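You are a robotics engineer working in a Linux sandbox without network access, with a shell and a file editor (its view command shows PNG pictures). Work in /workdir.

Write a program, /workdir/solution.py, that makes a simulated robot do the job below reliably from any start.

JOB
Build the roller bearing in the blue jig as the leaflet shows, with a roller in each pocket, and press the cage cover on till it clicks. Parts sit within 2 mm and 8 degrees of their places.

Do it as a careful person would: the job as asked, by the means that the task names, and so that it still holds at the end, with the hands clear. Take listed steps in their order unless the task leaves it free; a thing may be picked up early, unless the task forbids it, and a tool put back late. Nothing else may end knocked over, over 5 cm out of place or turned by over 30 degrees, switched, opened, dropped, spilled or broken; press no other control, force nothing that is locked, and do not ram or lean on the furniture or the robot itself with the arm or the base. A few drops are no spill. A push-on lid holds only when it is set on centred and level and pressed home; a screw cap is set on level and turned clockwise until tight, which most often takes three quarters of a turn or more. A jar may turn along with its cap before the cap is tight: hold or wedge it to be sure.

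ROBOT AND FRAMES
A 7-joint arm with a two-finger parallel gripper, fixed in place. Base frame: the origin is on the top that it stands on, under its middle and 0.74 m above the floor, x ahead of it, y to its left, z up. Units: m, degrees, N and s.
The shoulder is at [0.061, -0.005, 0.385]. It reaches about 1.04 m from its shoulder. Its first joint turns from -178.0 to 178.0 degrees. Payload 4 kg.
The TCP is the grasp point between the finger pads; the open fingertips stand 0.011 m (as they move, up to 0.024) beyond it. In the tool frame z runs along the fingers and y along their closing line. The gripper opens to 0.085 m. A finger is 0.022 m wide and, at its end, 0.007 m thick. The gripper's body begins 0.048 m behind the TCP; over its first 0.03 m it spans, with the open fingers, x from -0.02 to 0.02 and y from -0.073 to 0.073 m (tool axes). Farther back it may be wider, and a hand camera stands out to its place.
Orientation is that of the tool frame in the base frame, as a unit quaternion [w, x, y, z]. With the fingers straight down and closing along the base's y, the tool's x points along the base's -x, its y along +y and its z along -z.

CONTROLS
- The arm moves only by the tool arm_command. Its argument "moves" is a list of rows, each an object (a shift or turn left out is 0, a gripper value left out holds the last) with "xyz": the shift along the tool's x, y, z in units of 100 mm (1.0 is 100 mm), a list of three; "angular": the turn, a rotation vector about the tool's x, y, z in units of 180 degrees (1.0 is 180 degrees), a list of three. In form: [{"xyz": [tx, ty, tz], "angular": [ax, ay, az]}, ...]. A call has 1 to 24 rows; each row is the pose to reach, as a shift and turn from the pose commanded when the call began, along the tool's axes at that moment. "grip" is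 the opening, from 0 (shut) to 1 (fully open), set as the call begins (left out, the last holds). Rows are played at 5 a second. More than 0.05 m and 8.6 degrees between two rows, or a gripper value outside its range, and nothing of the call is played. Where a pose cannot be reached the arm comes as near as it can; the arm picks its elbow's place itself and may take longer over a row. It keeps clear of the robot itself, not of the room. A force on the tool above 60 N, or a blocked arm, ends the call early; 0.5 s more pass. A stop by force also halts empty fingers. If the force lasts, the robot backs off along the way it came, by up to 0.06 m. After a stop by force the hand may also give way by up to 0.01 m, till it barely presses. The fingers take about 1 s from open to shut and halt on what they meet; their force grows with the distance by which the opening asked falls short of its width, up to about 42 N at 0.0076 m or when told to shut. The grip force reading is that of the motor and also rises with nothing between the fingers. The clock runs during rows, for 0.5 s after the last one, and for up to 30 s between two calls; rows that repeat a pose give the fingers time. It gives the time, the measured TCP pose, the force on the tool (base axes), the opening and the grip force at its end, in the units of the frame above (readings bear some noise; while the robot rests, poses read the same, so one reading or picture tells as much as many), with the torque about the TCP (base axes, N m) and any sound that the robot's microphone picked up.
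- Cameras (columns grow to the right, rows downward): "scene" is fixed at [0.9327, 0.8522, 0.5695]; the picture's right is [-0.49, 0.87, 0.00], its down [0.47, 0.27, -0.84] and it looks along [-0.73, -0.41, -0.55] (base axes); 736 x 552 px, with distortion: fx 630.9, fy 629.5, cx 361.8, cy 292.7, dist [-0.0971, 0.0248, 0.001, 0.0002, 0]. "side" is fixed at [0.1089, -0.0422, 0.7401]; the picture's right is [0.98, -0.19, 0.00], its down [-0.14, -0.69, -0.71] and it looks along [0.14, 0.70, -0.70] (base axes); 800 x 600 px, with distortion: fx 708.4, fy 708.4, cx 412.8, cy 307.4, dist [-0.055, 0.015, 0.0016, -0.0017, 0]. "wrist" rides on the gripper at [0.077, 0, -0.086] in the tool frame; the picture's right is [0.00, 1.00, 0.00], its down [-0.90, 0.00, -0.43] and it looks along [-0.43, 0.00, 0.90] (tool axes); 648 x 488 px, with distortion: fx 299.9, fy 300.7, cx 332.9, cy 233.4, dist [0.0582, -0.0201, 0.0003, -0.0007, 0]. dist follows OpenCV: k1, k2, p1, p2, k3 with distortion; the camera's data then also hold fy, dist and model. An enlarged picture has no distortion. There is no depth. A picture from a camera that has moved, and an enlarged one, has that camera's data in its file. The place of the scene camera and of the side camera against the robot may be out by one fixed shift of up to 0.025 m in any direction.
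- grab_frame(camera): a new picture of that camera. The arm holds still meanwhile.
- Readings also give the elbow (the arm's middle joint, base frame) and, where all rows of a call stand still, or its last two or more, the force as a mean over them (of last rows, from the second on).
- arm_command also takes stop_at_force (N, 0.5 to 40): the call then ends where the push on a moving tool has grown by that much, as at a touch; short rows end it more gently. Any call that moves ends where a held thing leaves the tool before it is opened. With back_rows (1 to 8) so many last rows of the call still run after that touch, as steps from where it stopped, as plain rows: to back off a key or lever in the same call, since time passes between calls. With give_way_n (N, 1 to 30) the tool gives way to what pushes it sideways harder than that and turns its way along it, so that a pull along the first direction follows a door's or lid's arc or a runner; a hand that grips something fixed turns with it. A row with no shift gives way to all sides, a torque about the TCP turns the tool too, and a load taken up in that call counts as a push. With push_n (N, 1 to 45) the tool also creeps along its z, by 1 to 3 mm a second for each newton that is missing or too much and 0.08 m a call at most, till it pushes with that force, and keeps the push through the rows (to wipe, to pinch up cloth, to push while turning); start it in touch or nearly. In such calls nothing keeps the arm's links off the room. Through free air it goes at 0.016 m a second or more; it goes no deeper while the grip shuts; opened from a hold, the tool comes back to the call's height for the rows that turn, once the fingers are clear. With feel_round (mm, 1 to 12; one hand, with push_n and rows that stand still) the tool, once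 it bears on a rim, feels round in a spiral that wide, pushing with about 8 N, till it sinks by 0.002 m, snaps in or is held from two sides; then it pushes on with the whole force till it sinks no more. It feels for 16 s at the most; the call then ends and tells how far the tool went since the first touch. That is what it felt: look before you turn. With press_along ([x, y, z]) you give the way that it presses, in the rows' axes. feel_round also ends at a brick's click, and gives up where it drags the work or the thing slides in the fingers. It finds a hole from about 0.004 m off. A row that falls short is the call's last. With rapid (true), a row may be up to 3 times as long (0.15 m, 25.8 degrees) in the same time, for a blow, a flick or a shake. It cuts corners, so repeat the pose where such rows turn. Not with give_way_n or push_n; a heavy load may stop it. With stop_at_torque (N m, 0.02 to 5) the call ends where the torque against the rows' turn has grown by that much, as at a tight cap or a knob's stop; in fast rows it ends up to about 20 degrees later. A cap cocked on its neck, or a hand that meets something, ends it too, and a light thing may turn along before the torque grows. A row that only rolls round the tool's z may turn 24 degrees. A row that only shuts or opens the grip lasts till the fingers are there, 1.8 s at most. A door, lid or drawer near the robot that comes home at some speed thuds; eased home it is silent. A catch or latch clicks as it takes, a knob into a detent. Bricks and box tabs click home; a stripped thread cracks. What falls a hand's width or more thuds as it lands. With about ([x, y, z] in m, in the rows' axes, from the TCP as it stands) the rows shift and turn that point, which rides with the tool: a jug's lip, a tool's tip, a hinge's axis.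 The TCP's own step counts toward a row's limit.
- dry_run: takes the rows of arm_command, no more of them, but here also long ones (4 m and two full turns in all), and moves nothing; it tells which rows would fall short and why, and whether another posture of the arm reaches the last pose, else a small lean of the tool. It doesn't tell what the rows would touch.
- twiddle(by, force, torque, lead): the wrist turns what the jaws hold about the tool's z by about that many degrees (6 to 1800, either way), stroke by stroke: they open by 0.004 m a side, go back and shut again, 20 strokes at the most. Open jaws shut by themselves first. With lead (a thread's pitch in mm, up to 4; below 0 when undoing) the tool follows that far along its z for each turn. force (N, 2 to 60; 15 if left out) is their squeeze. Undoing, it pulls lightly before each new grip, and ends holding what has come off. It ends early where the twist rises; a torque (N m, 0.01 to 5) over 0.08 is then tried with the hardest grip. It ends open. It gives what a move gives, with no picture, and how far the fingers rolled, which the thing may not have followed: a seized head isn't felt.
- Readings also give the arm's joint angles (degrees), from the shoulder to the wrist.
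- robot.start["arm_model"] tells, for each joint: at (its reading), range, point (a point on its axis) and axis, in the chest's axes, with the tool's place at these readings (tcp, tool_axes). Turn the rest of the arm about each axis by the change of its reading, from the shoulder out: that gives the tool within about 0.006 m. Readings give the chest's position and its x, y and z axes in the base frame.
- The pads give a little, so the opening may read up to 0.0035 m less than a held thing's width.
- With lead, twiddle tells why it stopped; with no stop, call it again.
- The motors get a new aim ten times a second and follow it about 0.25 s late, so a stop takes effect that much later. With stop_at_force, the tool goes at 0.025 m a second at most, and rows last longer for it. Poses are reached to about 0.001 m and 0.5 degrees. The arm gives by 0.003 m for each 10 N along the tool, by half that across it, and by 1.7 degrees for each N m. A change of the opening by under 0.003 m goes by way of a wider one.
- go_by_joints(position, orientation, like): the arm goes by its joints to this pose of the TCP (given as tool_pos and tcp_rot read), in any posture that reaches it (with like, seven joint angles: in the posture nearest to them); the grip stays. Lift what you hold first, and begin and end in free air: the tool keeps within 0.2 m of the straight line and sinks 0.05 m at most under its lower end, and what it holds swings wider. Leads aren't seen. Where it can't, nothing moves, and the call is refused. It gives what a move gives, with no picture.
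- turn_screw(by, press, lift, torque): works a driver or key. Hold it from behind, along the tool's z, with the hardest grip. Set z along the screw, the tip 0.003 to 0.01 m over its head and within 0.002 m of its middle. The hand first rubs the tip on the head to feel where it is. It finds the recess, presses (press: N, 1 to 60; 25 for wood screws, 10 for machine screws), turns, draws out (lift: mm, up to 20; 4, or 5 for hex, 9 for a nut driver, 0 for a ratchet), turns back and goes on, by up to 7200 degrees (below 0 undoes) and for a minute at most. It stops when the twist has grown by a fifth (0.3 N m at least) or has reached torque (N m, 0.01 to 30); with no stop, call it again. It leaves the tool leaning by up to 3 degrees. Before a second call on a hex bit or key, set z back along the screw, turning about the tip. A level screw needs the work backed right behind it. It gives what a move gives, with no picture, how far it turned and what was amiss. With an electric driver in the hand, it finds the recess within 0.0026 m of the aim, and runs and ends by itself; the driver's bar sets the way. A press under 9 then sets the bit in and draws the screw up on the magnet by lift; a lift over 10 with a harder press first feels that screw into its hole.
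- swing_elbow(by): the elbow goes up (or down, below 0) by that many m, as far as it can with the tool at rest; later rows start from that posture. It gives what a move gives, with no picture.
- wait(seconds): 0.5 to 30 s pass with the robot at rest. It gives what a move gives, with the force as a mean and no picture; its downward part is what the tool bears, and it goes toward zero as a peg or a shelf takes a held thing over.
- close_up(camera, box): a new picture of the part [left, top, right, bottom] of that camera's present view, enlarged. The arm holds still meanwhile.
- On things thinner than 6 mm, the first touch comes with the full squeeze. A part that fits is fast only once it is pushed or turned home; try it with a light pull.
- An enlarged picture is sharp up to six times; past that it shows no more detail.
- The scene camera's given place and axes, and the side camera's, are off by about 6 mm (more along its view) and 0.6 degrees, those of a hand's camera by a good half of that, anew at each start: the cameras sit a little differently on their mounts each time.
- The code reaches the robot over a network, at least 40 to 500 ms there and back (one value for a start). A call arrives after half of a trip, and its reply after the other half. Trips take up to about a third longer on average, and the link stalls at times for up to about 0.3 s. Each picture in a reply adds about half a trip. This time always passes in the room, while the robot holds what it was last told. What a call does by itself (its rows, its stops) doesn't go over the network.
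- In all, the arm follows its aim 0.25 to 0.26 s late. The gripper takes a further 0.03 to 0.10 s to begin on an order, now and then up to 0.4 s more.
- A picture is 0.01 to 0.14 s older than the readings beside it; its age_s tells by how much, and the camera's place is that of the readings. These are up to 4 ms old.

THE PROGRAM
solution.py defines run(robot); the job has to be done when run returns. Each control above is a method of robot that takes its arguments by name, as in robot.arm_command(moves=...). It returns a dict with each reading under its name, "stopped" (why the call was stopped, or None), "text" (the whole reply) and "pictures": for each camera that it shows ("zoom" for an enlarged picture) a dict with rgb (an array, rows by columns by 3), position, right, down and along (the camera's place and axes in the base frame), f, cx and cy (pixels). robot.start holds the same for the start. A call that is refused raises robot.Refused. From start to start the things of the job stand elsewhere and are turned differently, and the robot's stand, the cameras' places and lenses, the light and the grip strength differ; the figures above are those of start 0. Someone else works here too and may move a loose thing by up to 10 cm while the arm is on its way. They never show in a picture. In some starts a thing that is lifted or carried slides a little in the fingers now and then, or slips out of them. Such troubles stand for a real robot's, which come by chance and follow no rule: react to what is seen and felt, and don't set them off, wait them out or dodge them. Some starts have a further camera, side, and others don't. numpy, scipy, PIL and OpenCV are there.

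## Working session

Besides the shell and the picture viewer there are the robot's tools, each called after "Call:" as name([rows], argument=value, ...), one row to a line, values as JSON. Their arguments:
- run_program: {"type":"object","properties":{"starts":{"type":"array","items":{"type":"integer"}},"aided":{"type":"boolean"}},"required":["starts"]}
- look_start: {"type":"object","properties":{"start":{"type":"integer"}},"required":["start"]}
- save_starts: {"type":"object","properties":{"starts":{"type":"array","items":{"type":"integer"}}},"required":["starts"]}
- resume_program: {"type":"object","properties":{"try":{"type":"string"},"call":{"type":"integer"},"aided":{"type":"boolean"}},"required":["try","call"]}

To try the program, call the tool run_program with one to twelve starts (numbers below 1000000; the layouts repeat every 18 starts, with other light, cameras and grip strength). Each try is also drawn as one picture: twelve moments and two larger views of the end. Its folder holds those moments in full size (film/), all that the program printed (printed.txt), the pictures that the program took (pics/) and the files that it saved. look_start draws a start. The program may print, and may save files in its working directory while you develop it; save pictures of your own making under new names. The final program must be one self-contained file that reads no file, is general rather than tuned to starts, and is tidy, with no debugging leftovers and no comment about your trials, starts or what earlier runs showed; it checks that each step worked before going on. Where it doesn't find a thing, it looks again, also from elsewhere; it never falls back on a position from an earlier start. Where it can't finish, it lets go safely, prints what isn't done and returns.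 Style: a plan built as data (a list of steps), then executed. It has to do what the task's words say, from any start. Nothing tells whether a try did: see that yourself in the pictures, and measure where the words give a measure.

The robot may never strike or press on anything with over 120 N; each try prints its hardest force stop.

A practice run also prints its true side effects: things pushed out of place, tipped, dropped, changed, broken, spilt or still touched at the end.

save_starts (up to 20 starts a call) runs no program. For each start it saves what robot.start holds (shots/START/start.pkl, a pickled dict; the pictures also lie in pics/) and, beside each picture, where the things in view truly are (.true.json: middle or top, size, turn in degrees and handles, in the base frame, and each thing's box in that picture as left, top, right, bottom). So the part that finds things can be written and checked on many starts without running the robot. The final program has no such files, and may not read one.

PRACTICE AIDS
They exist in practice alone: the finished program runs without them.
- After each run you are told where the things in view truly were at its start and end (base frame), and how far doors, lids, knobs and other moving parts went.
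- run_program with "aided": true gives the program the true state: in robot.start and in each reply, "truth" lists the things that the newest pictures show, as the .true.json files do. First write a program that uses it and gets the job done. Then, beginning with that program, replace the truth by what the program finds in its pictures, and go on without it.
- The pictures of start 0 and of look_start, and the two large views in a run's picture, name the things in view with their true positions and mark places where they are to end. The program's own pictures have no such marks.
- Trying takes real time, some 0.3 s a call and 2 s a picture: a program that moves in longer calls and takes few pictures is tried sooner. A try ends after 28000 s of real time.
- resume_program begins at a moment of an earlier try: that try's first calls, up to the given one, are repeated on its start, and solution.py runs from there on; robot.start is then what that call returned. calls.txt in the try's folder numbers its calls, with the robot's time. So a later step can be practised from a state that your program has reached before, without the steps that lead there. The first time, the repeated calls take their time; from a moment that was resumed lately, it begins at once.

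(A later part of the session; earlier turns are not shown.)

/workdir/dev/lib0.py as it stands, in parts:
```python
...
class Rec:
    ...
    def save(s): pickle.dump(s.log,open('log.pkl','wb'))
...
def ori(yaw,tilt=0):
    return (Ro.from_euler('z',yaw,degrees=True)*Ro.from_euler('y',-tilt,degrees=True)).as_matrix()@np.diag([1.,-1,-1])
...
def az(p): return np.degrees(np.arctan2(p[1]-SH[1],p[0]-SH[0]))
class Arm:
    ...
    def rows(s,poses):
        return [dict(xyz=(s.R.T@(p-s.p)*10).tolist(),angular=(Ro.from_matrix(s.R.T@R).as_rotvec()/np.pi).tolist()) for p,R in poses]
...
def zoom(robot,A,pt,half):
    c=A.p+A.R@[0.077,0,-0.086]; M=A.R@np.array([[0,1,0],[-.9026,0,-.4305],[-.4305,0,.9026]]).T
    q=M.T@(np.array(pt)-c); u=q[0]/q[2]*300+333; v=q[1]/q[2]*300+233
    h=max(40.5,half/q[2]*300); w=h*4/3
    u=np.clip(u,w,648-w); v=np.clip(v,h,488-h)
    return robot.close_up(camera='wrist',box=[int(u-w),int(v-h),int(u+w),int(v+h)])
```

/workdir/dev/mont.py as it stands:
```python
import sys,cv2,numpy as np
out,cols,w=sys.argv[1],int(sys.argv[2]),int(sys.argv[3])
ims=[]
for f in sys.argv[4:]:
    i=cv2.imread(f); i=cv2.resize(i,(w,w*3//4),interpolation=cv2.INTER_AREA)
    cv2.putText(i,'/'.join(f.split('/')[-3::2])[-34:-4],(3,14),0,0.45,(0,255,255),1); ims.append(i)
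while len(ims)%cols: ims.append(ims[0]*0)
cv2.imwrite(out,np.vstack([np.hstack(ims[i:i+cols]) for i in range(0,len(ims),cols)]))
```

View /tmp/a.png

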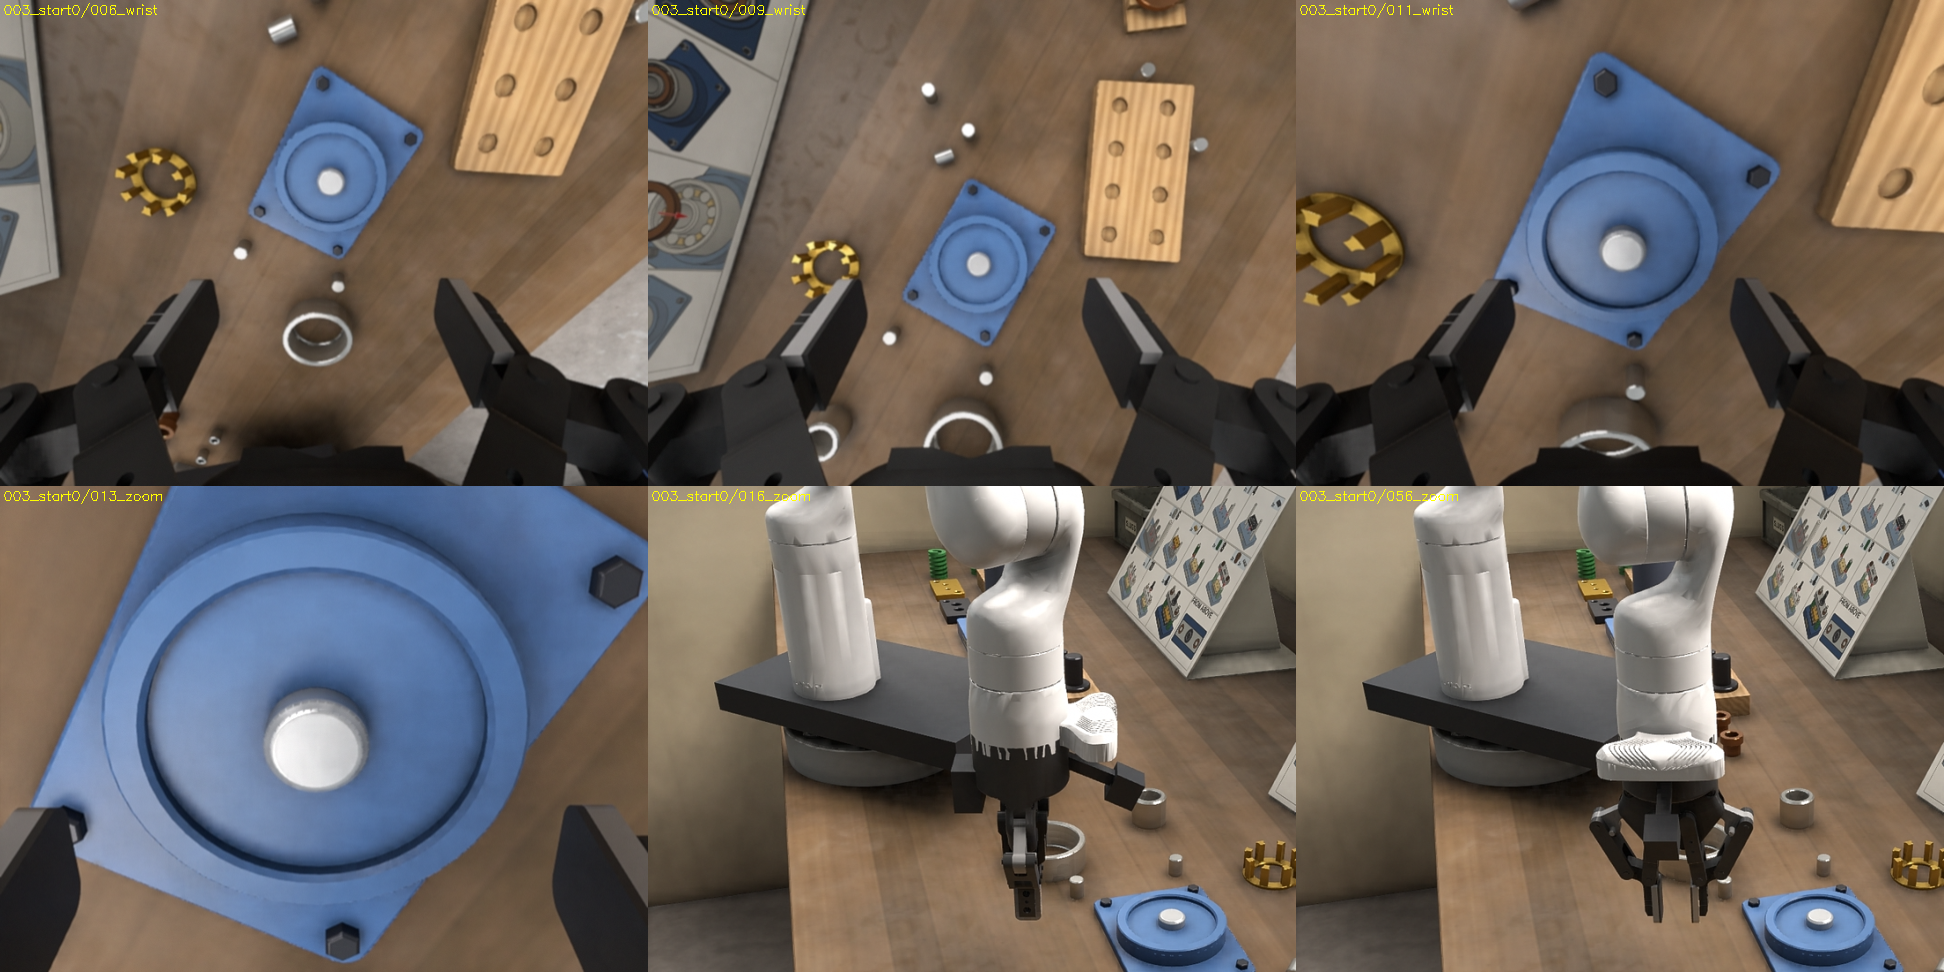

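```bash
cd /workdir; head -40 runs/003_start0/printed.txt | cut -c1-400; python3 - <<'E'
import pickle,numpy as np
from scipy.spatial.transform import Rotation as Ro
L=pickle.load(open('runs/003_start0/log.pkl','rb'))
for n,k,r in L[:16]:
    if 'tool_pos' in r: p=np.array(r['tool_pos']); w,x,y,z=r['tcp_rot']; R=Ro.from_quat([x,y,z,w]).as_matrix()
    for c,P in r['pictures'].items():
        if c in('wrist','zoom'):
            print(n,k,np.round(R.T@(P['position']-p),4),np.round(R.T@P['right'],4),np.round(R.T@P['along'],4),{a:P[a] for a in P if a not in('position','right','down','along')})
print(L[5][2].get('truth'))
print(L[1][2].get('truth'))
E
```

```text
180.0 30.721665947722208
time_s: 2.4
tool_pos: [0.2993, 0.45, 0.2499]
tcp_rot: [0.002, 0.5, 0.866, 0.0]
force: [-0.2, 0.4, 0.1]
wrist_torque: [-0.04, -0.03, 0.0]
grip_width: 0.0852
grip_force: 0.0
joint angles: [54.9, 36.2, -11.5, 86.5, 8.3, 58.2, 51.3]
elbow: [0.2066, 0.2009, 0.7246]
joints allow a turn about the tool's z of: [280.0, -160.0]
chest position: [-0.0002, 0.0001, 0.3848]
chest axes: [[1.0, 0.0, 0.0], [0.0, 1.0, 0.0], [0.0, 0.0, 1.0]] ['stopped', 'text', 'time_s', 'tool_pos', 'tcp_rot', 'force', 'wrist_torque', 'grip_width', 'grip_force', 'joint angles', 'elbow', "joints allow a turn about the tool's z of", 'chest position', 'chest axes', 'truth', 'pictures'] [] 1.0162427425384521
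time_s: 4.4
tool_pos: [0.1995, 0.5083, 0.2004]
tcp_rot: [-0.002, 0.796, 0.605, -0.002]
force: [0.3, 0.4, 0.2]
wrist_torque: [-0.04, -0.04, -0.04]
grip_width: 0.0852
grip_force: 0.0
joint angles: [75.3, 41.3, 1.7, 86.2, -1.7, 52.7, 1.5]
elbow: [0.1327, 0.2671, 0.7008]
joints allow a turn about the tool's z of: [220.0, -220.0]
chest position: [-0.0002, 0.0001, 0.3848]
chest axes: [[1.0, 0.0, 0.0], [0.0, 1.0, 0.0], [0.0, 0.0, 1.0]] 1.8515257835388184
[0.1993, 0.5083, 0.2005] [-0.003, 0.795, 0.607, -0.002]
[0.1993, 0.5082, 0.2004] [-0.003, 0.795, 0.607, -0.002]
taken ['stopped', 'text', 'taken', 'truth', 'pictures'] 4.809245586395264
[0.2003, 0.5104, 0.2003] [0.003, 0.795, 0.607, 0.002]
[0.2014, 0.511, 0.221] [-0.134, 0.776, 0.592, 0.171]
[0.201, 0.509, 0.0783] [0.001, 0.797, 0.604, 0.0]
2.23 times; it has an f, cx and cy of its own ['stopped', 'text', '2.23 times; it has an f, cx and cy of its own', 'truth', 'pictures']
[0.2994, 0.4205, 0.0816] [0.0, 0.505, 0.863, 0.0]
stopped stopped in row 7: the force on the tool changed by as much as was asked; the commanded pose now lies on the row's line, as far along as the tool got
0 time_s: 17.3
tool_pos: [0.2997, 0.4211, 0.0238]
tcp_rot: [0.001, 0.506, 0.863, 0.0]
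force: [0.1, 1.1, 0.8]
wrist_torque: [-0.02, 0.02, -0.02]
grip_width: 0.0
start {} [ 0.0759  0.0009 -0.0857] [0.0019 1.     0.0014] [-4.305e-01 -5.000e-04  9.026e-01] {'f': 299.9, 'cx': 332.9, 'cy': 233.4, 'fy': 300.7, 'dist': array([ 0.0582, -0.0201,  0.0003, -0.0007,  0.    ]), 'model': 'radial', 'age_s': 0.03}
grab_frame {'camera': 'wrist'} [ 0.0781  0.0008 -0.0861] [ 5.000e-04  9.999e-01 -1.600e-03] [-0.4319  0.0016  0.9019] {'f': 299.9, 'cx': 332.9, 'cy': 233.4, 'fy': 300.7, 'dist': array([ 0.0582, -0.0201,  0.0003, -0.0007,  0.    ]), 'model': 'radial', 'age_s': 0.043}
grab_frame {'camera': 'wrist'} [ 0.0777 -0.0001 -0.0853] [1.2e-03 1.0e+00 9.0e-04] [-4.326e-01 -2.000e-04  9.015e-01] {'f': 299.9, 'cx': 332.9, 'cy': 233.4, 'fy': 300.7, 'dist': array([ 0.0582, -0.0201,  0.0003, -0.0007,  0.    ]), 'model': 'radial', 'age_s': 0.033}
grab_frame {'camera': 'wrist'} [ 0.0784  0.0006 -0.0851] [ 1.5000e-03  1.0001e+00 -4.0000e-04] [-0.4335  0.001   0.9011] {'f': 299.9, 'cx': 332.9, 'cy': 233.4, 'fy': 300.7, 'dist': array([ 0.0582, -0.0201,  0.0003, -0.0007,  0.    ]), 'model': 'radial', 'age_s': 0.049}
close_up {'camera': 'wrist', 'box': [183, 134, 477, 355]} [ 0.0784  0.0005 -0.0853] [ 1.6e-03  1.0e+00 -6.0e-04] [-0.4334  0.0012  0.9012] {'f': 668.3, 'cx': 329.8, 'cy': 219.6, 'age_s': 0.023}
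close_up {'camera': 'scene', 'box': [100, 50, 460, 330]} [ 0.0661  0.7636 -0.4879] [ 1.     -0.0022  0.    ] [-0.0018 -0.8382  0.5452] {'f': 1200.3, 'cx': 530.0, 'cy': 478.1, 'age_s': 0.024}
[{'name': 'outer ring', 'centre': [0.136, 0.333, 0.014], 'size': [0.079, 0.079, 0.028], 'yaw': -136.0, 'tilt': 0, 'foot_top_z': [0.0, 0.028]}, {'name': 'brass cage', 'centre': [0.046, 0.544, 0.012], 'size': [0.057, 0.057, 0.024], 'yaw': 118.0, 'tilt': 0, 'foot_top_z': [0.0, 0.024]}, {'name': 'steel roller', 'centre': [0.092, 0.458, 0.01], 'size': [0.014, 0.014, 0.02], 'yaw': -121.0, 'tilt': 0, 'foot_top_z': [0.0, 0.02]}, {'name': 'steel roller', 'centre': [0.176, 0.393, 0.01], 'size': [0.014, 0.014, 0.02], 'yaw': 24.0, 'tilt': 0, 'foot_top_z': [0.0, 0.02]}, {'name': 'steel roller', 'centre': [0.226, 0.642, 0.01], 'size': [0.014, 0.014, 0.02], 'yaw': -65.0, 'tilt': 0, 'foot_top_z': [0.0, 0.02]}, {'name': 'steel roller', 'centre': [0.198, 0.692, 0.01], 'size': [0.014, 0.014, 0.02], 'yaw': -75.0, 'tilt': 0, 'foot_top_z': [0.0, 0.02]}, {'name': 'steel roller', 'centre': [0.447, 0.564, 0.01], 'size': [0.014, 0.014, 0.02], 'yaw': 104.0, 'tilt': 0, 'foot_top_z': [0.0, 0.02]}, {'name': 'steel roller', 'centre': [0.416, 0.65, 0.01], 'size': [0.014, 0.014, 0.02], 'yaw': 90.0, 'tilt': 0, 'foot_top_z': [0.0, 0.02]}, {'name': 'steel roller', 'centre': [0.195, 0.626, 0.007], 'size': [0.014, 0.014, 0.02], 'yaw': -85.0, 'tilt': 90, 'foot_top_z': [0.0, 0.014]}, {'name': 'steel roller', 'centre': [0.401, 0.798, 0.01], 'size': [0.014, 0.014, 0.02], 'yaw': 90.0, 'tilt': 0, 'foot_top_z': [0.0, 0.02]}, {'name': 'inner ring', 'centre': [0.007, 0.384, 0.017], 'size': [0.037, 0.037, 0.033], 'yaw': 150.0, 'tilt': 0, 'foot_top_z': [0.0, 0.033]}, {'name': 'bronze cage cover', 'centre': [0.45, 0.734, 0.017], 'size':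 [0.057, 0.057, 0.006], 'yaw': 81.0, 'tilt': 0, 'foot_top_z': [0.014, 0.02]}, {'name': 'drilled beech board', 'centre': [0.383, 0.555, 0.008], 'size': [0.18, 0.096, 0.016], 'yaw': 71.0, 'tilt': 0, 'foot_top_z': [0.0, 0.016]}, {'name': 'leaflet', 'centre': [-0.08, 0.705, 0.133], 'size': [0.42, 0.193, 0.265], 'yaw': 58.0, 'tilt': 0, 'foot_top_z': [0.0, 0.265]}, {'name': 'ribbed beech block', 'centre': [0.45, 0.734, 0.007], 'size': [0.08, 0.06, 0.014], 'yaw': 81.0, 'tilt': 0, 'foot_top_z': [0.0, 0.014]}]
[{'name': 'outer ring', 'centre': [0.136, 0.333, 0.014], 'size': [0.079, 0.079, 0.028], 'yaw': -136.0, 'tilt': 0, 'foot_top_z': [0.0, 0.028]}, {'name': 'brass cage', 'centre': [0.046, 0.544, 0.012], 'size': [0.057, 0.057, 0.024], 'yaw': 118.0, 'tilt': 0, 'foot_top_z': [0.0, 0.024]}, {'name': 'steel roller', 'centre': [0.092, 0.458, 0.01], 'size': [0.014, 0.014, 0.02], 'yaw': -121.0, 'tilt': 0, 'foot_top_z': [0.0, 0.02]}, {'name': 'steel roller', 'centre': [0.176, 0.393, 0.01], 'size': [0.014, 0.014, 0.02], 'yaw': 24.0, 'tilt': 0, 'foot_top_z': [0.0, 0.02]}, {'name': 'steel roller', 'centre': [0.226, 0.642, 0.01], 'size': [0.014, 0.014, 0.02], 'yaw': -65.0, 'tilt': 0, 'foot_top_z': [0.0, 0.02]}, {'name': 'steel roller', 'centre': [0.198, 0.692, 0.01], 'size': [0.014, 0.014, 0.02], 'yaw': -75.0, 'tilt': 0, 'foot_top_z': [0.0, 0.02]}, {'name': 'steel roller', 'centre': [0.447, 0.564, 0.01], 'size': [0.014, 0.014, 0.02], 'yaw': 104.0, 'tilt': 0, 'foot_top_z': [0.0, 0.02]}, {'name': 'steel roller', 'centre': [0.416, 0.65, 0.01], 'size': [0.014, 0.014, 0.02], 'yaw': 90.0, 'tilt': 0, 'foot_top_z': [0.0, 0.02]}, {'name': 'steel roller', 'centre': [0.195, 0.626, 0.007], 'size': [0.014, 0.014, 0.02], 'yaw': -85.0, 'tilt': 90, 'foot_top_z': [0.0, 0.014]}, {'name': 'steel roller', 'centre':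 [0.401, 0.798, 0.01], 'size': [0.014, 0.014, 0.02], 'yaw': 90.0, 'tilt': 0, 'foot_top_z': [0.0, 0.02]}, {'name': 'inner ring', 'centre': [0.007, 0.384, 0.017], 'size': [0.037, 0.037, 0.033], 'yaw': 150.0, 'tilt': 0, 'foot_top_z': [0.0, 0.033]}, {'name': 'bronze cage cover', 'centre': [0.45, 0.734, 0.017], 'size': [0.057, 0.057, 0.006], 'yaw': 81.0, 'tilt': 0, 'foot_top_z': [0.014, 0.02]}, {'name': 'drilled beech board', 'centre': [0.383, 0.555, 0.008], 'size': [0.18, 0.096, 0.016], 'yaw': 71.0, 'tilt': 0, 'foot_top_z': [0.0, 0.016]}, {'name': 'ribbed beech block', 'centre': [0.45, 0.734, 0.007], 'size': [0.08, 0.06, 0.014], 'yaw': 81.0, 'tilt': 0, 'foot_top_z': [0.0, 0.014]}]
```

```bash
cd /workdir; cat > dev/e2.py <<'E'
class Open(Arm):
    def take(s,r):
        s.last=r
        if not hasattr(s,'p'): s.p=np.array(r['tool_pos']); s.R=ori(180)
        return r
    def go(s,p,yaw=None,tilt=0,step=0.04,**k):
        p=np.array(p,float); yaw=s.yaw if yaw is None else yaw
        n=int(max(np.linalg.norm(p-s.p)/step,np.hypot(yaw-s.yaw,tilt-s.tilt)/7.5))+1
        P=[(s.p+(p-s.p)*t,ori(s.yaw+(yaw-s.yaw)*t,s.tilt+(tilt-s.tilt)*t)) for t in np.arange(1,n+1)/n]
        for i in range(0,n,20):
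            r=s.take(s.r.arm_command(moves=s.rows(P[i:i+20]),**k)); s.p,s.R=P[i:i+20][-1]
            s.r.log[-1][2]['cmd']=(s.p,s.R)
            if r['stopped']: print('stopped',r['stopped']); break
        s.yaw,s.tilt=yaw,tilt
        return r
def run(robot):
    robot=Rec(robot)
    try: main(robot)
    finally: robot.save()
def main(robot):
    A=Open(robot)
    J=np.array([0.2,0.512,0.02]); a=az(J)
    A.go([0.2,0.512,0.2],a+120)
    rng=np.random.default_rng(0)
    def shot(p,y,t=0):
        A.go(p,y,t); robot.wait(seconds=0.5); zoom(robot,A,J,0.075)
    for y in range(120,-121,-30): shot([0.2,0.512,0.1],a+y)
    for z in (0.2,0.16,0.12,0.1): shot([0.2,0.512,z],a)
    for i in range(6): shot([0.2+i*0.0005,0.512,0.1],a)
    for i in range(6): shot([0.2025-i*0.0005,0.512,0.1],a)
    for i in range(14): shot(np.array([0.2,0.50,0.13])+rng.uniform(-.03,.03,3),a+rng.uniform(-60,60),rng.uniform(-20,20))
    for i in range(4): robot.wait(seconds=10); zoom(robot,A,J,0.075)
    for i in range(40):
        A.go([0.2+i*0.005,0.45,0.12],a)
    for i in range(40):
        A.go([0.4-i*0.005,0.45,0.12],a)
E
cat dev/lib0.py dev/e2.py > solution.py
```

```text
(no output)
```

Call:
run_program(starts=[0])

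```text
start 0: the program ran to its end; ended at 213 s after 206 calls; force stops 0; side effects: none; picture: runs/004_start0/film.png
truly, at the start (base frame, m): outer ring middle [0.136, 0.333, 0.014], turned -136.0 degrees; brass cage middle [0.046, 0.544, 0.012], turned 118.0 degrees; steel roller middle [0.092, 0.458, 0.01], turned -121.0 degrees; steel roller middle [0.176, 0.393, 0.01], turned 24.0 degrees; steel roller middle [0.226, 0.642, 0.01], turned -65.0 degrees; steel roller middle [0.198, 0.692, 0.01], turned -75.0 degrees; steel roller middle [0.447, 0.564, 0.01], turned 104.0 degrees; steel roller middle [0.416, 0.65, 0.01], turned 90.0 degrees; steel roller middle [0.195, 0.626, 0.007], turned -85.0 degrees; steel roller middle [0.401, 0.798, 0.01], turned 90.0 degrees; inner ring middle [0.007, 0.384, 0.017], turned 150.0 degrees; bronze cage cover middle [0.45, 0.734, 0.017], turned 81.0 degrees; drilled beech board middle [0.383, 0.555, 0.008], turned 71.0 degrees
truly, at the end (base frame, m): outer ring middle [0.136, 0.333, 0.014], turned -136.0 degrees; brass cage middle [0.046, 0.544, 0.012], turned 118.0 degrees; steel roller middle [0.092, 0.458, 0.01], turned -121.0 degrees; steel roller middle [0.176, 0.393, 0.01], turned 24.0 degrees; steel roller middle [0.226, 0.642, 0.01], turned -65.0 degrees; steel roller middle [0.198, 0.692, 0.01], turned -75.0 degrees; steel roller middle [0.447, 0.564, 0.01], turned 104.0 degrees; steel roller middle [0.416, 0.65, 0.01], turned 90.0 degrees; steel roller middle [0.195, 0.626, 0.007], turned -85.0 degrees; steel roller middle [0.401, 0.798, 0.01], turned 90.0 degrees; inner ring middle [0.007, 0.384, 0.017], turned 150.0 degrees; bronze cage cover middle [0.45, 0.734, 0.017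], turned 81.0 degrees; drilled beech board middle [0.383, 0.555, 0.008], turned 71.0 degrees; leaflet middle [-0.08, 0.705, 0.133], turned 58.0 degrees; ribbed beech block middle [0.45, 0.734, 0.007], turned 81.0 degrees; round die insert middle [-0.065, 0.178, 0.007], turned 45.0 degrees
```

```bash
cd /workdir; python3 - <<'E'
import pickle,numpy as np
np.set_printoptions(suppress=True,linewidth=200,precision=2)
from scipy.spatial.transform import Rotation as Ro
L=pickle.load(open('runs/004_start0/log.pkl','rb'))
M0=np.array([[0,1,0],[-.9024,0,-.4309],[-.4309,0,.9024]]).T
E=[]
for n,k,r in L[1:]:
    if 'cmd' in r: cp,cR=r['cmd']
    if 'tool_pos' in r: p=np.array(r['tool_pos']); w,x,y,z=r['tcp_rot']; R=Ro.from_quat([x,y,z,w]).as_matrix(); E.append((p-cp)*1e3)
    for c,P in r['pictures'].items():
        M=np.array([P['right'],P['down'],P['along']]).T; Rc=M@M0.T; pc=P['position']-Rc@[0.077,0,-0.086]
        print((p-cp)*1e3,(pc-cp)*1e3,Ro.from_matrix(R@cR.T).as_rotvec(degrees=True),Ro.from_matrix(Rc@cR.T).as_rotvec(degrees=True))
print(np.array(E[-80:]).T)
E
```

```text
[-1.   0.3 -0.4] [ 0.17  1.12 -0.62] [ 0.14 -0.21 -0.12] [ 0.08 -0.12 -0.03]
[-0.1  0.6 -0.2] [ 1.03  1.49 -0.19] [-0.03 -0.23  0.23] [-0.12 -0.13  0.22]
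[0.  0.3 0.8] [1.31 1.44 0.71] [-0.15 -0.06 -0.25] [-0.15  0.04 -0.11]
[ 0.1 -0.6 -0.1] [ 1.27 -0.02 -0.18] [-0.02  0.16  0.25] [-0.14  0.17  0.2 ]
[ 0.1 -0.4 -0.2] [ 1.29  0.34 -0.18] [0.02 0.16 0.18] [-0.    0.05  0.21]
[ 0.2 -0.3  0.2] [1.15 0.53 0.18] [-0.15  0.06 -0.04] [-0.15 -0.07  0.08]
[ 0.  -0.5 -0.2] [ 1.12  0.28 -0.23] [0.11 0.01 0.11] [-0.02 -0.02  0.19]
[ 0.4 -0.4 -0.5] [ 1.38  0.52 -0.79] [ 0.23 -0.03  0.35] [ 0.13 -0.11  0.3 ]
[-0.8 -0.6  0. ] [ 0.25  0.12 -0.3 ] [-0.11  0.04  0.11] [-0.25  0.03  0.15]
[-0.2 -0.1  0.3] [ 0.86  0.6  -0.03] [ 0.09  0.07 -0.07] [ 0.03  0.05 -0.05]
[-0.9 -0.4  0.4] [0.35 0.28 0.28] [ 0.09  0.07 -0.07] [ 0.03  0.05 -0.06]
[ 0.2 -0.2  1.3] [1.14 0.7  1.08] [ 0.09  0.07 -0.07] [ 0.03  0.04 -0.06]
[0.  0.9 0.5] [0.95 2.11 0.36] [ 0.09  0.07 -0.07] [ 0.04  0.05 -0.05]
[0.  0.9 0.5] [0.95 2.11 0.36] [ 0.09  0.07 -0.07] [ 0.04  0.05 -0.06]
[-0.5  0.9  0.5] [0.45 2.11 0.36] [ 0.09  0.07 -0.07] [ 0.04  0.05 -0.05]
[-0.6  0.3  0.4] [0.68 0.88 0.18] [ 0.09  0.07 -0.07] [ 0.03  0.04 -0.04]
[-0.5 -0.8  0.4] [ 0.67 -0.    0.26] [ 0.09  0.07 -0.07] [ 0.04  0.04 -0.05]
[-1.  -0.8  0.4] [ 0.17 -0.    0.17] [ 0.09  0.07 -0.07] [ 0.03  0.04 -0.05]
[-0.9 -1.   0.4] [ 0.25 -0.29  0.26] [ 0.09  0.07 -0.07] [ 0.05  0.05 -0.04]
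[-0.9 -1.1  0.4] [ 0.25 -0.3   0.26] [ 0.09  0.07 -0.07] [ 0.04  0.05 -0.04]
[-0.7 -0.3  0.3] [0.5  0.5  0.26] [ 0.09  0.07 -0.07] [ 0.04  0.03 -0.03]
[-0.2 -0.3  0.3] [1.   0.5  0.26] [ 0.09  0.07 -0.07] [ 0.04  0.03 -0.03]
[-0.5 -0.7 -0.4] [ 0.35 -0.08 -0.75] [ 0.09  0.07 -0.07] [ 0.05  0.04 -0.06]
[-0.1 -0.2 -0.3] [ 0.75  0.42 -0.74] [ 0.09  0.07 -0.07] [ 0.04  0.04 -0.06]
[ 0.4 -0.2 -0.3] [ 1.26  0.42 -0.74] [ 0.09  0.07 -0.07] [ 0.04  0.04 -0.06]
[ 0.28 -0.79  1.04] [0.94 0.28 0.81] [ 0.12  0.14 -0.02] [ 0.1   0.18 -0.01]
[-0.87 -0.1   0.13] [0.21 0.54 0.05] [-0.16  0.01 -0.13] [-0.13 -0.03 -0.04]
[-0.05  0.04 -0.14] [ 1.15  0.68 -0.25] [0.09 0.01 0.21] [ 0.04 -0.01  0.2 ]
[ 0.56 -0.09 -0.89] [ 1.52  0.76 -0.67] [ 0.12 -0.12 -0.11] [ 0.03 -0.13  0.03]
[ 0.4   0.34 -0.34] [ 1.45  0.93 -0.44] [-0.32  0.14 -0.01] [-0.34  0.03  0.01]
[0.88 1.27 0.35] [ 1.95  2.09 -0.  ] [-0.09  0.02  0.17] [-0.21  0.03  0.2 ]
[-0.01  0.36 -0.01] [ 1.04  1.11 -0.3 ] [ 0.3  -0.07  0.16] [ 0.2  -0.05  0.16]
[-0.71  0.15  0.93] [0.72 1.22 0.79] [-0.06 -0.18 -0.07] [-0.13 -0.18 -0.08]
[ 0.01 -0.31 -0.16] [ 0.87  0.23 -0.36] [ 0.08 -0.03 -0.08] [-0.07 -0.06  0.03]
[ 0.18 -0.63  0.21] [1.28 0.02 0.07] [0.1  0.04 0.22] [ 0.   -0.02  0.27]
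[ 0.27 -0.56 -0.39] [ 1.34  0.04 -0.47] [-0.12 -0.04  0.22] [-0.17 -0.01  0.21]
[ 0.88 -0.62 -0.08] [ 2.    0.08 -0.39] [ 0.19 -0.07 -0.02] [ 0.18 -0.13  0.05]
[ 0.03 -0.11  0.15] [1.01 0.41 0.25] [0.02 0.17 0.03] [-0.09  0.2   0.09]
[-0.42 -0.07 -0.63] [ 0.52  0.73 -0.5 ] [-0.19 -0.07  0.12] [-0.27 -0.16  0.19]
[-0.42  0.03 -0.53] [ 0.52  0.75 -0.42] [-0.19 -0.07  0.12] [-0.25 -0.16  0.19]
[-0.42 -0.07 -0.53] [ 0.52  0.75 -0.41] [-0.19 -0.07  0.12] [-0.26 -0.16  0.19]
[-0.42 -0.07 -0.53] [ 0.52  0.75 -0.42] [-0.19 -0.07  0.12] [-0.26 -0.16  0.19]
[-0.42 -0.07 -0.53] [ 0.52  0.75 -0.42] [-0.19 -0.07  0.12] [-0.26 -0.16  0.19]
[[-0.2 -0.  -0.1  0.1 -0.6 -0.1 -0.2 -0.5 -0.6  0.4 -0.1 -0.1 -0.1  0.3  0.3 -0.2 -0.8 -0.  -0.6 -0.3 -0.1 -0.7  0.4 -0.5  0.  -0.4 -0.4 -0.3 -1.1 -1.4 -1.2 -1.1 -0.8 -0.8 -1.  -1.1 -1.6 -0.9 -0.8
  -0.5 -0.3  0.2 -0.7 -0.2 -0.5 -0.1 -1.  -1.3 -1.  -1.1 -1.1 -0.9 -0.7 -1.5 -0.4 -0.5  0.2  0.1 -0.2 -0.3 -0.7 -0.7 -0.6 -0.9 -0.4 -1.5 -0.6 -0.6 -0.2 -0.8 -0.3 -1.  -0.6 -0.8 -0.3 -0.2 -0.6 -0.3
  -0.2  0.3]
 [ 0.1  0.1  0.2 -0.1 -0.8 -0.6 -0.7 -0.3 -0.3 -0.8 -0.5  0.5  0.1 -1.  -0.2  0.1  0.1 -1.  -0.6 -0.2 -0.8 -0.4 -0.4 -0.8 -0.9  0.5 -0.3 -0.9 -0.3  0.1 -0.9 -1.6 -0.6 -1.   0.1 -0.1 -0.4 -0.5 -1.2
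  -1.2 -0.6 -0.4 -0.1  0.  -1.  -0.3 -1.3 -0.5 -1.2 -1.1 -1.2 -1.1 -1.6 -0.5  0.   0.2  0.1  0.  -0.9 -0.7 -0.5 -0.3 -0.5  0.2 -0.2 -1.2 -0.7 -0.9  0.3 -0.6 -0.9  0.1 -0.4 -0.8  0.4 -0.9  0.  -0.8
  -1.3 -0.6]
 [ 0.  -0.1 -0.1  0.7  0.7  0.5  0.4  0.5  0.1  0.2 -1.1 -0.8 -0.9  0.   0.1  0.6  0.  -0.1  0.   0.1 -0.2  0.   0.2  0.2  0.1 -0.3 -0.4 -0.3  0.4 -0.5 -0.3  0.   0.2  0.1  0.8  0.6  0.8  1.   0.5
   0.5  0.7  0.5  0.2  0.3 -0.2  0.5 -0.7  0.7  0.6  0.7  0.4  0.4  0.1  0.4  0.3  0.2  0.3  0.3  0.1 -0.1 -0.3  0.7  0.3  0.6  0.7  0.5  0.8  0.6  0.8  0.2  0.3  0.4  0.4  1.3  1.1  1.1  1.4  0.9
   0.4  0.7]]
```

```bash
cd /workdir; python3 dev/mont.py /tmp/a.png 3 648 $(ls runs/004_start0/pics/*zoom.png | sed -n '1p;5p;9p;10p;27p;30p')
```

```text
(no output)
```

View /tmp/a.png

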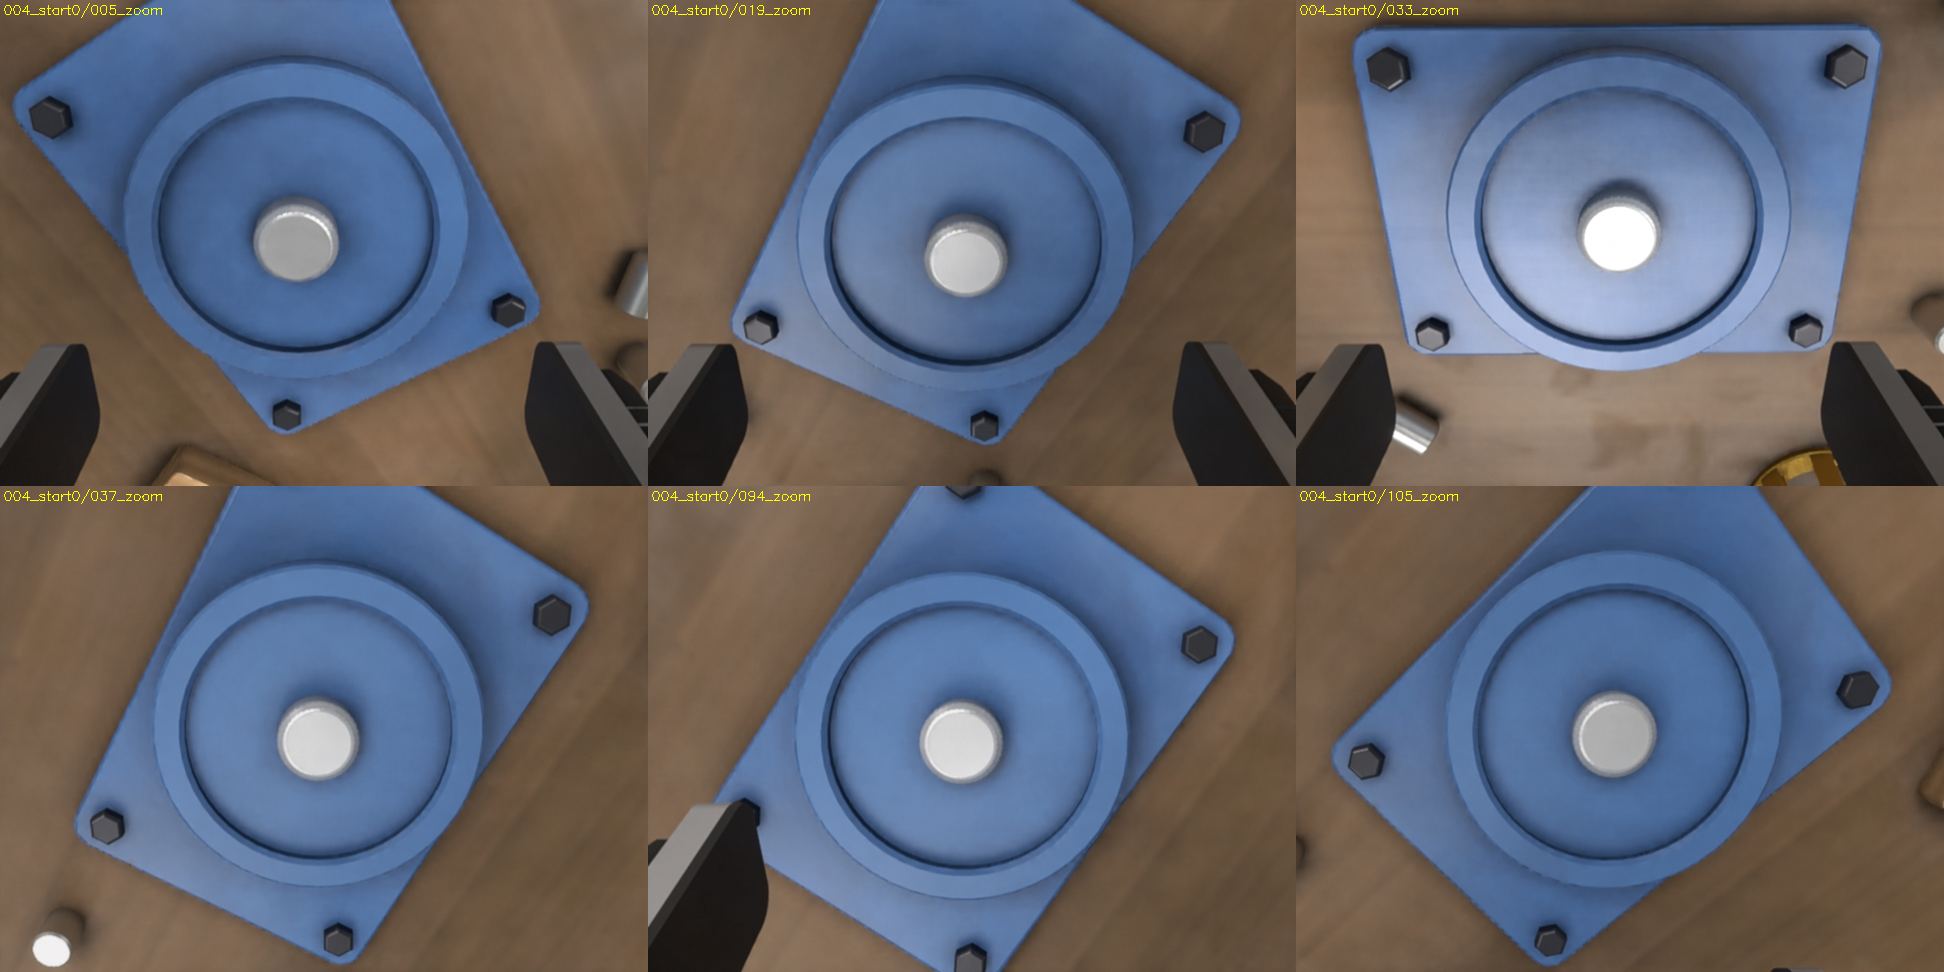

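```bash
cd /workdir; cat > dev/ld.py <<'E'
import pickle,numpy as np,glob,cv2
np.set_printoptions(suppress=True,linewidth=200,precision=2)
from scipy.spatial.transform import Rotation as Ro
def load(run):
    run=glob.glob('/workdir/runs/'+run+'*')[0] if not run.startswith('/') else run
    L=pickle.load(open(run+'/log.pkl','rb'))
    F=sorted([f for f in glob.glob(run+'/pics/*.png') if '/000_' not in f],key=lambda f:int(f.split('/')[-1].split('_')[0]))
    out=[];cmd=None
    for i,(n,k,r) in enumerate(L):
        cmd=r.get('cmd',cmd)
        if 'tool_pos' in r:
            p=np.array(r['tool_pos']); w,x,y,z=r['tcp_rot']; R=Ro.from_quat([x,y,z,w]).as_matrix(); gw=r['grip_width']
        if i==0: continue
        for c,P in r['pictures'].items():
            d=dict(P); d.update(file=F[len(out)],tp=p,tR=R,gw=gw,cmd=cmd,cam=k.get('camera'),box=k.get('box'),call=i,truth=r.get('truth'),tag=r.get('tag'))
            out.append(d)
    return out
def rgb(d):
    d['rgb']=np.ascontiguousarray(cv2.imread(d['file'])[:,:,::-1]); return d['rgb']
E
cat > /tmp/c.py <<'E'
import sys; sys.path.insert(0,'dev')
from ld import *
from scipy.optimize import least_squares
V=load('004')
obs=[]
for i,v in enumerate(V):
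    im=rgb(v).astype(np.float32); im=cv2.GaussianBlur(im,(0,0),0.8)
    b=(im[...,2]-im[...,0])/(im[...,2]+im[...,0]+30)
    n,lab,st,ce=cv2.connectedComponentsWithStats((b<0.13).astype(np.uint8))
    v['M']=Ro.from_matrix(np.array([v['right'],v['down'],v['along']]).T).as_matrix()
    for j in range(1,n):
        if 500<st[j,4]<12000 and st[j,0]>0 and st[j,1]>0 and st[j,0]+st[j,2]<648 and st[j,1]+st[j,3]<486:
            d=v['M']@[(ce[j,0]-v['cx'])/v['f'],(ce[j,1]-v['cy'])/v['f'],1]
            z=0.022 if st[j,4]>3500 else 0.011
            obs.append((i,ce[j],v['position']+d*(z-v['position'][2])/d[2]))
P=[]
idx=[]
for i,c,w in obs:
    for k,p in enumerate(P):
        if np.linalg.norm(p-w)<0.02: idx.append(k);break
    else: P.append(w); idx.append(len(P)-1)
idx=np.array(idx); print(np.array(P)*1e3,np.bincount(idx))
vi=np.array([o[0] for o in obs]); uv=np.array([o[1] for o in obs])
M0=np.array([[0,1,0],[-.9024,0,-.4309],[-.4309,0,.9024]]).T
for mode in ('cam','tool','cmd'):
  for ff in (0,1):
    if mode=='cam': C=np.array([v['position'] for v in V]); M=np.array([v['M'] for v in V])
    if mode=='tool': C=np.array([v['tp']+v['tR']@[.077,0,-.086] for v in V]); M=np.array([v['tR']@M0 for v in V])
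    if mode=='cmd': C=np.array([v['cmd'][0]+v['cmd'][1]@[.077,0,-.086] for v in V]); M=np.array([v['cmd'][1]@M0 for v in V])
    f=np.array([v['f'] for v in V]); c=np.array([[v['cx'],v['cy']] for v in V])
    def res(x):
        Mt=M@Ro.from_rotvec(x[3:6]).as_matrix(); Ct=C+M@M0.T@x[:3]
        q=np.einsum('nij,ni->nj',Mt[vi],x[7:].reshape(-1,3)[idx]-Ct[vi])
        return ((q[:,:2]/q[:,2:]*(1+ff*x[6])-(uv-c[vi])/f[vi,None])*q[:,2:]*1e3).ravel()
    s=least_squares(res,np.r_[np.zeros(7),np.ravel(P)],loss='soft_l1',f_scale=0.2,x_scale=0.001)
    print(mode,s.x[:3]*1e3,np.degrees(s.x[3:6]),s.x[6],'rms',np.sqrt(np.mean(s.fun**2)),np.median(abs(s.fun))); print((s.x[7:]*1e3)[:15])
    if mode=='cam' and ff==0:
        r=s.fun.reshape(-1,2)
        print(np.array([np.median(r[vi==i],0) for i in range(len(V))]).T)
E
python3 /tmp/c.py
```

```text
[[184.91 426.55  11.  ]
 [199.57 504.31  22.  ]
 [212.53 581.1   11.  ]
 [275.76 518.58  11.  ]
 [119.34 493.11  11.  ]
 [203.08 550.26  11.  ]
 [254.34 527.42  11.  ]
 [238.02 576.28  11.  ]] [21 42  4 35 21  4  1  1]
cam [-3.73  1.8   1.53] [0.04 0.32 0.22] 0.005764353249949505 rms 0.21885790245361825 0.10663925260613422
[186.69 431.03  10.79 200.58 507.97  24.67 215.14 584.5   10.36 277.4  522.02  10.57 124.33 493.58  11.5 ]
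[[ 0.05  0.02 -0.11  0.11 -0.05  0.1  -0.05  0.28  0.    0.11 -0.22  0.14  0.12  0.15  0.13 -0.1  -0.13 -0.12  0.13  0.12 -0.16 -0.13  0.08  0.12  0.07 -0.01  0.01 -0.17  0.01 -0.14  0.18  0.05
  -0.12  0.22  0.06 -0.06 -0.19 -0.11  0.02  0.02  0.01  0.02  0.02]
 [ 0.01  0.02  0.05 -0.06 -0.02 -0.16 -0.03  0.03  0.05 -0.16  0.08 -0.14  0.22  0.24  0.23 -0.04 -0.07 -0.04  0.11  0.11  0.07  0.07 -0.04 -0.04 -0.02 -0.06 -0.27  0.21  0.22  0.1  -0.04 -0.04
   0.07 -0.28 -0.03 -0.06  0.12 -0.01  0.02 -0.03 -0.03 -0.02 -0.03]]
cam [-4.06  1.83  2.29] [0.04 0.31 0.22] -0.004276839741785983 rms 0.21759488537587915 0.09954701138066654
[186.68 431.02  10.75 200.58 507.98  24.62 215.14 584.51  10.32 277.39 522.03  10.56 124.29 493.64  11.47]
tool [-3.69  1.66  1.75] [-0.01  0.38  0.24] 0.045779154719026334 rms 0.24362117796812643 0.08930911995935341
[185.58 430.51  11.05 199.53 507.21  24.83 213.63 583.32  11.79 276.24 521.29  11.01 123.27 492.87  11.56]
tool [-3.84  1.67  2.08] [-0.01  0.38  0.25] -0.0018715935613565489 rms 0.2436495471593879 0.08767430481807297
[185.58 430.5   11.03 199.53 507.21  24.8  213.63 583.33  11.76 276.23 521.29  11.   123.25 492.89  11.55]
cmd [-3.94  2.24  1.64] [0.03 0.29 0.33] -0.01357606483044967 rms 0.5537329747507711 0.2962368127984597
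[185.52 430.95  11.81 200.04 507.28  25.16 214.18 583.31  11.27 276.93 521.1   10.75 123.81 493.49  12.41]
cmd [-4.9   2.32  4.01] [0.01 0.26 0.36] -0.01311581647359157 rms 0.5473538892083394 0.27148730667032395
[185.44 430.88  11.7  200.03 507.33  25.   214.22 583.33  11.07 276.87 521.05  10.76 123.74 493.7   12.44]
```

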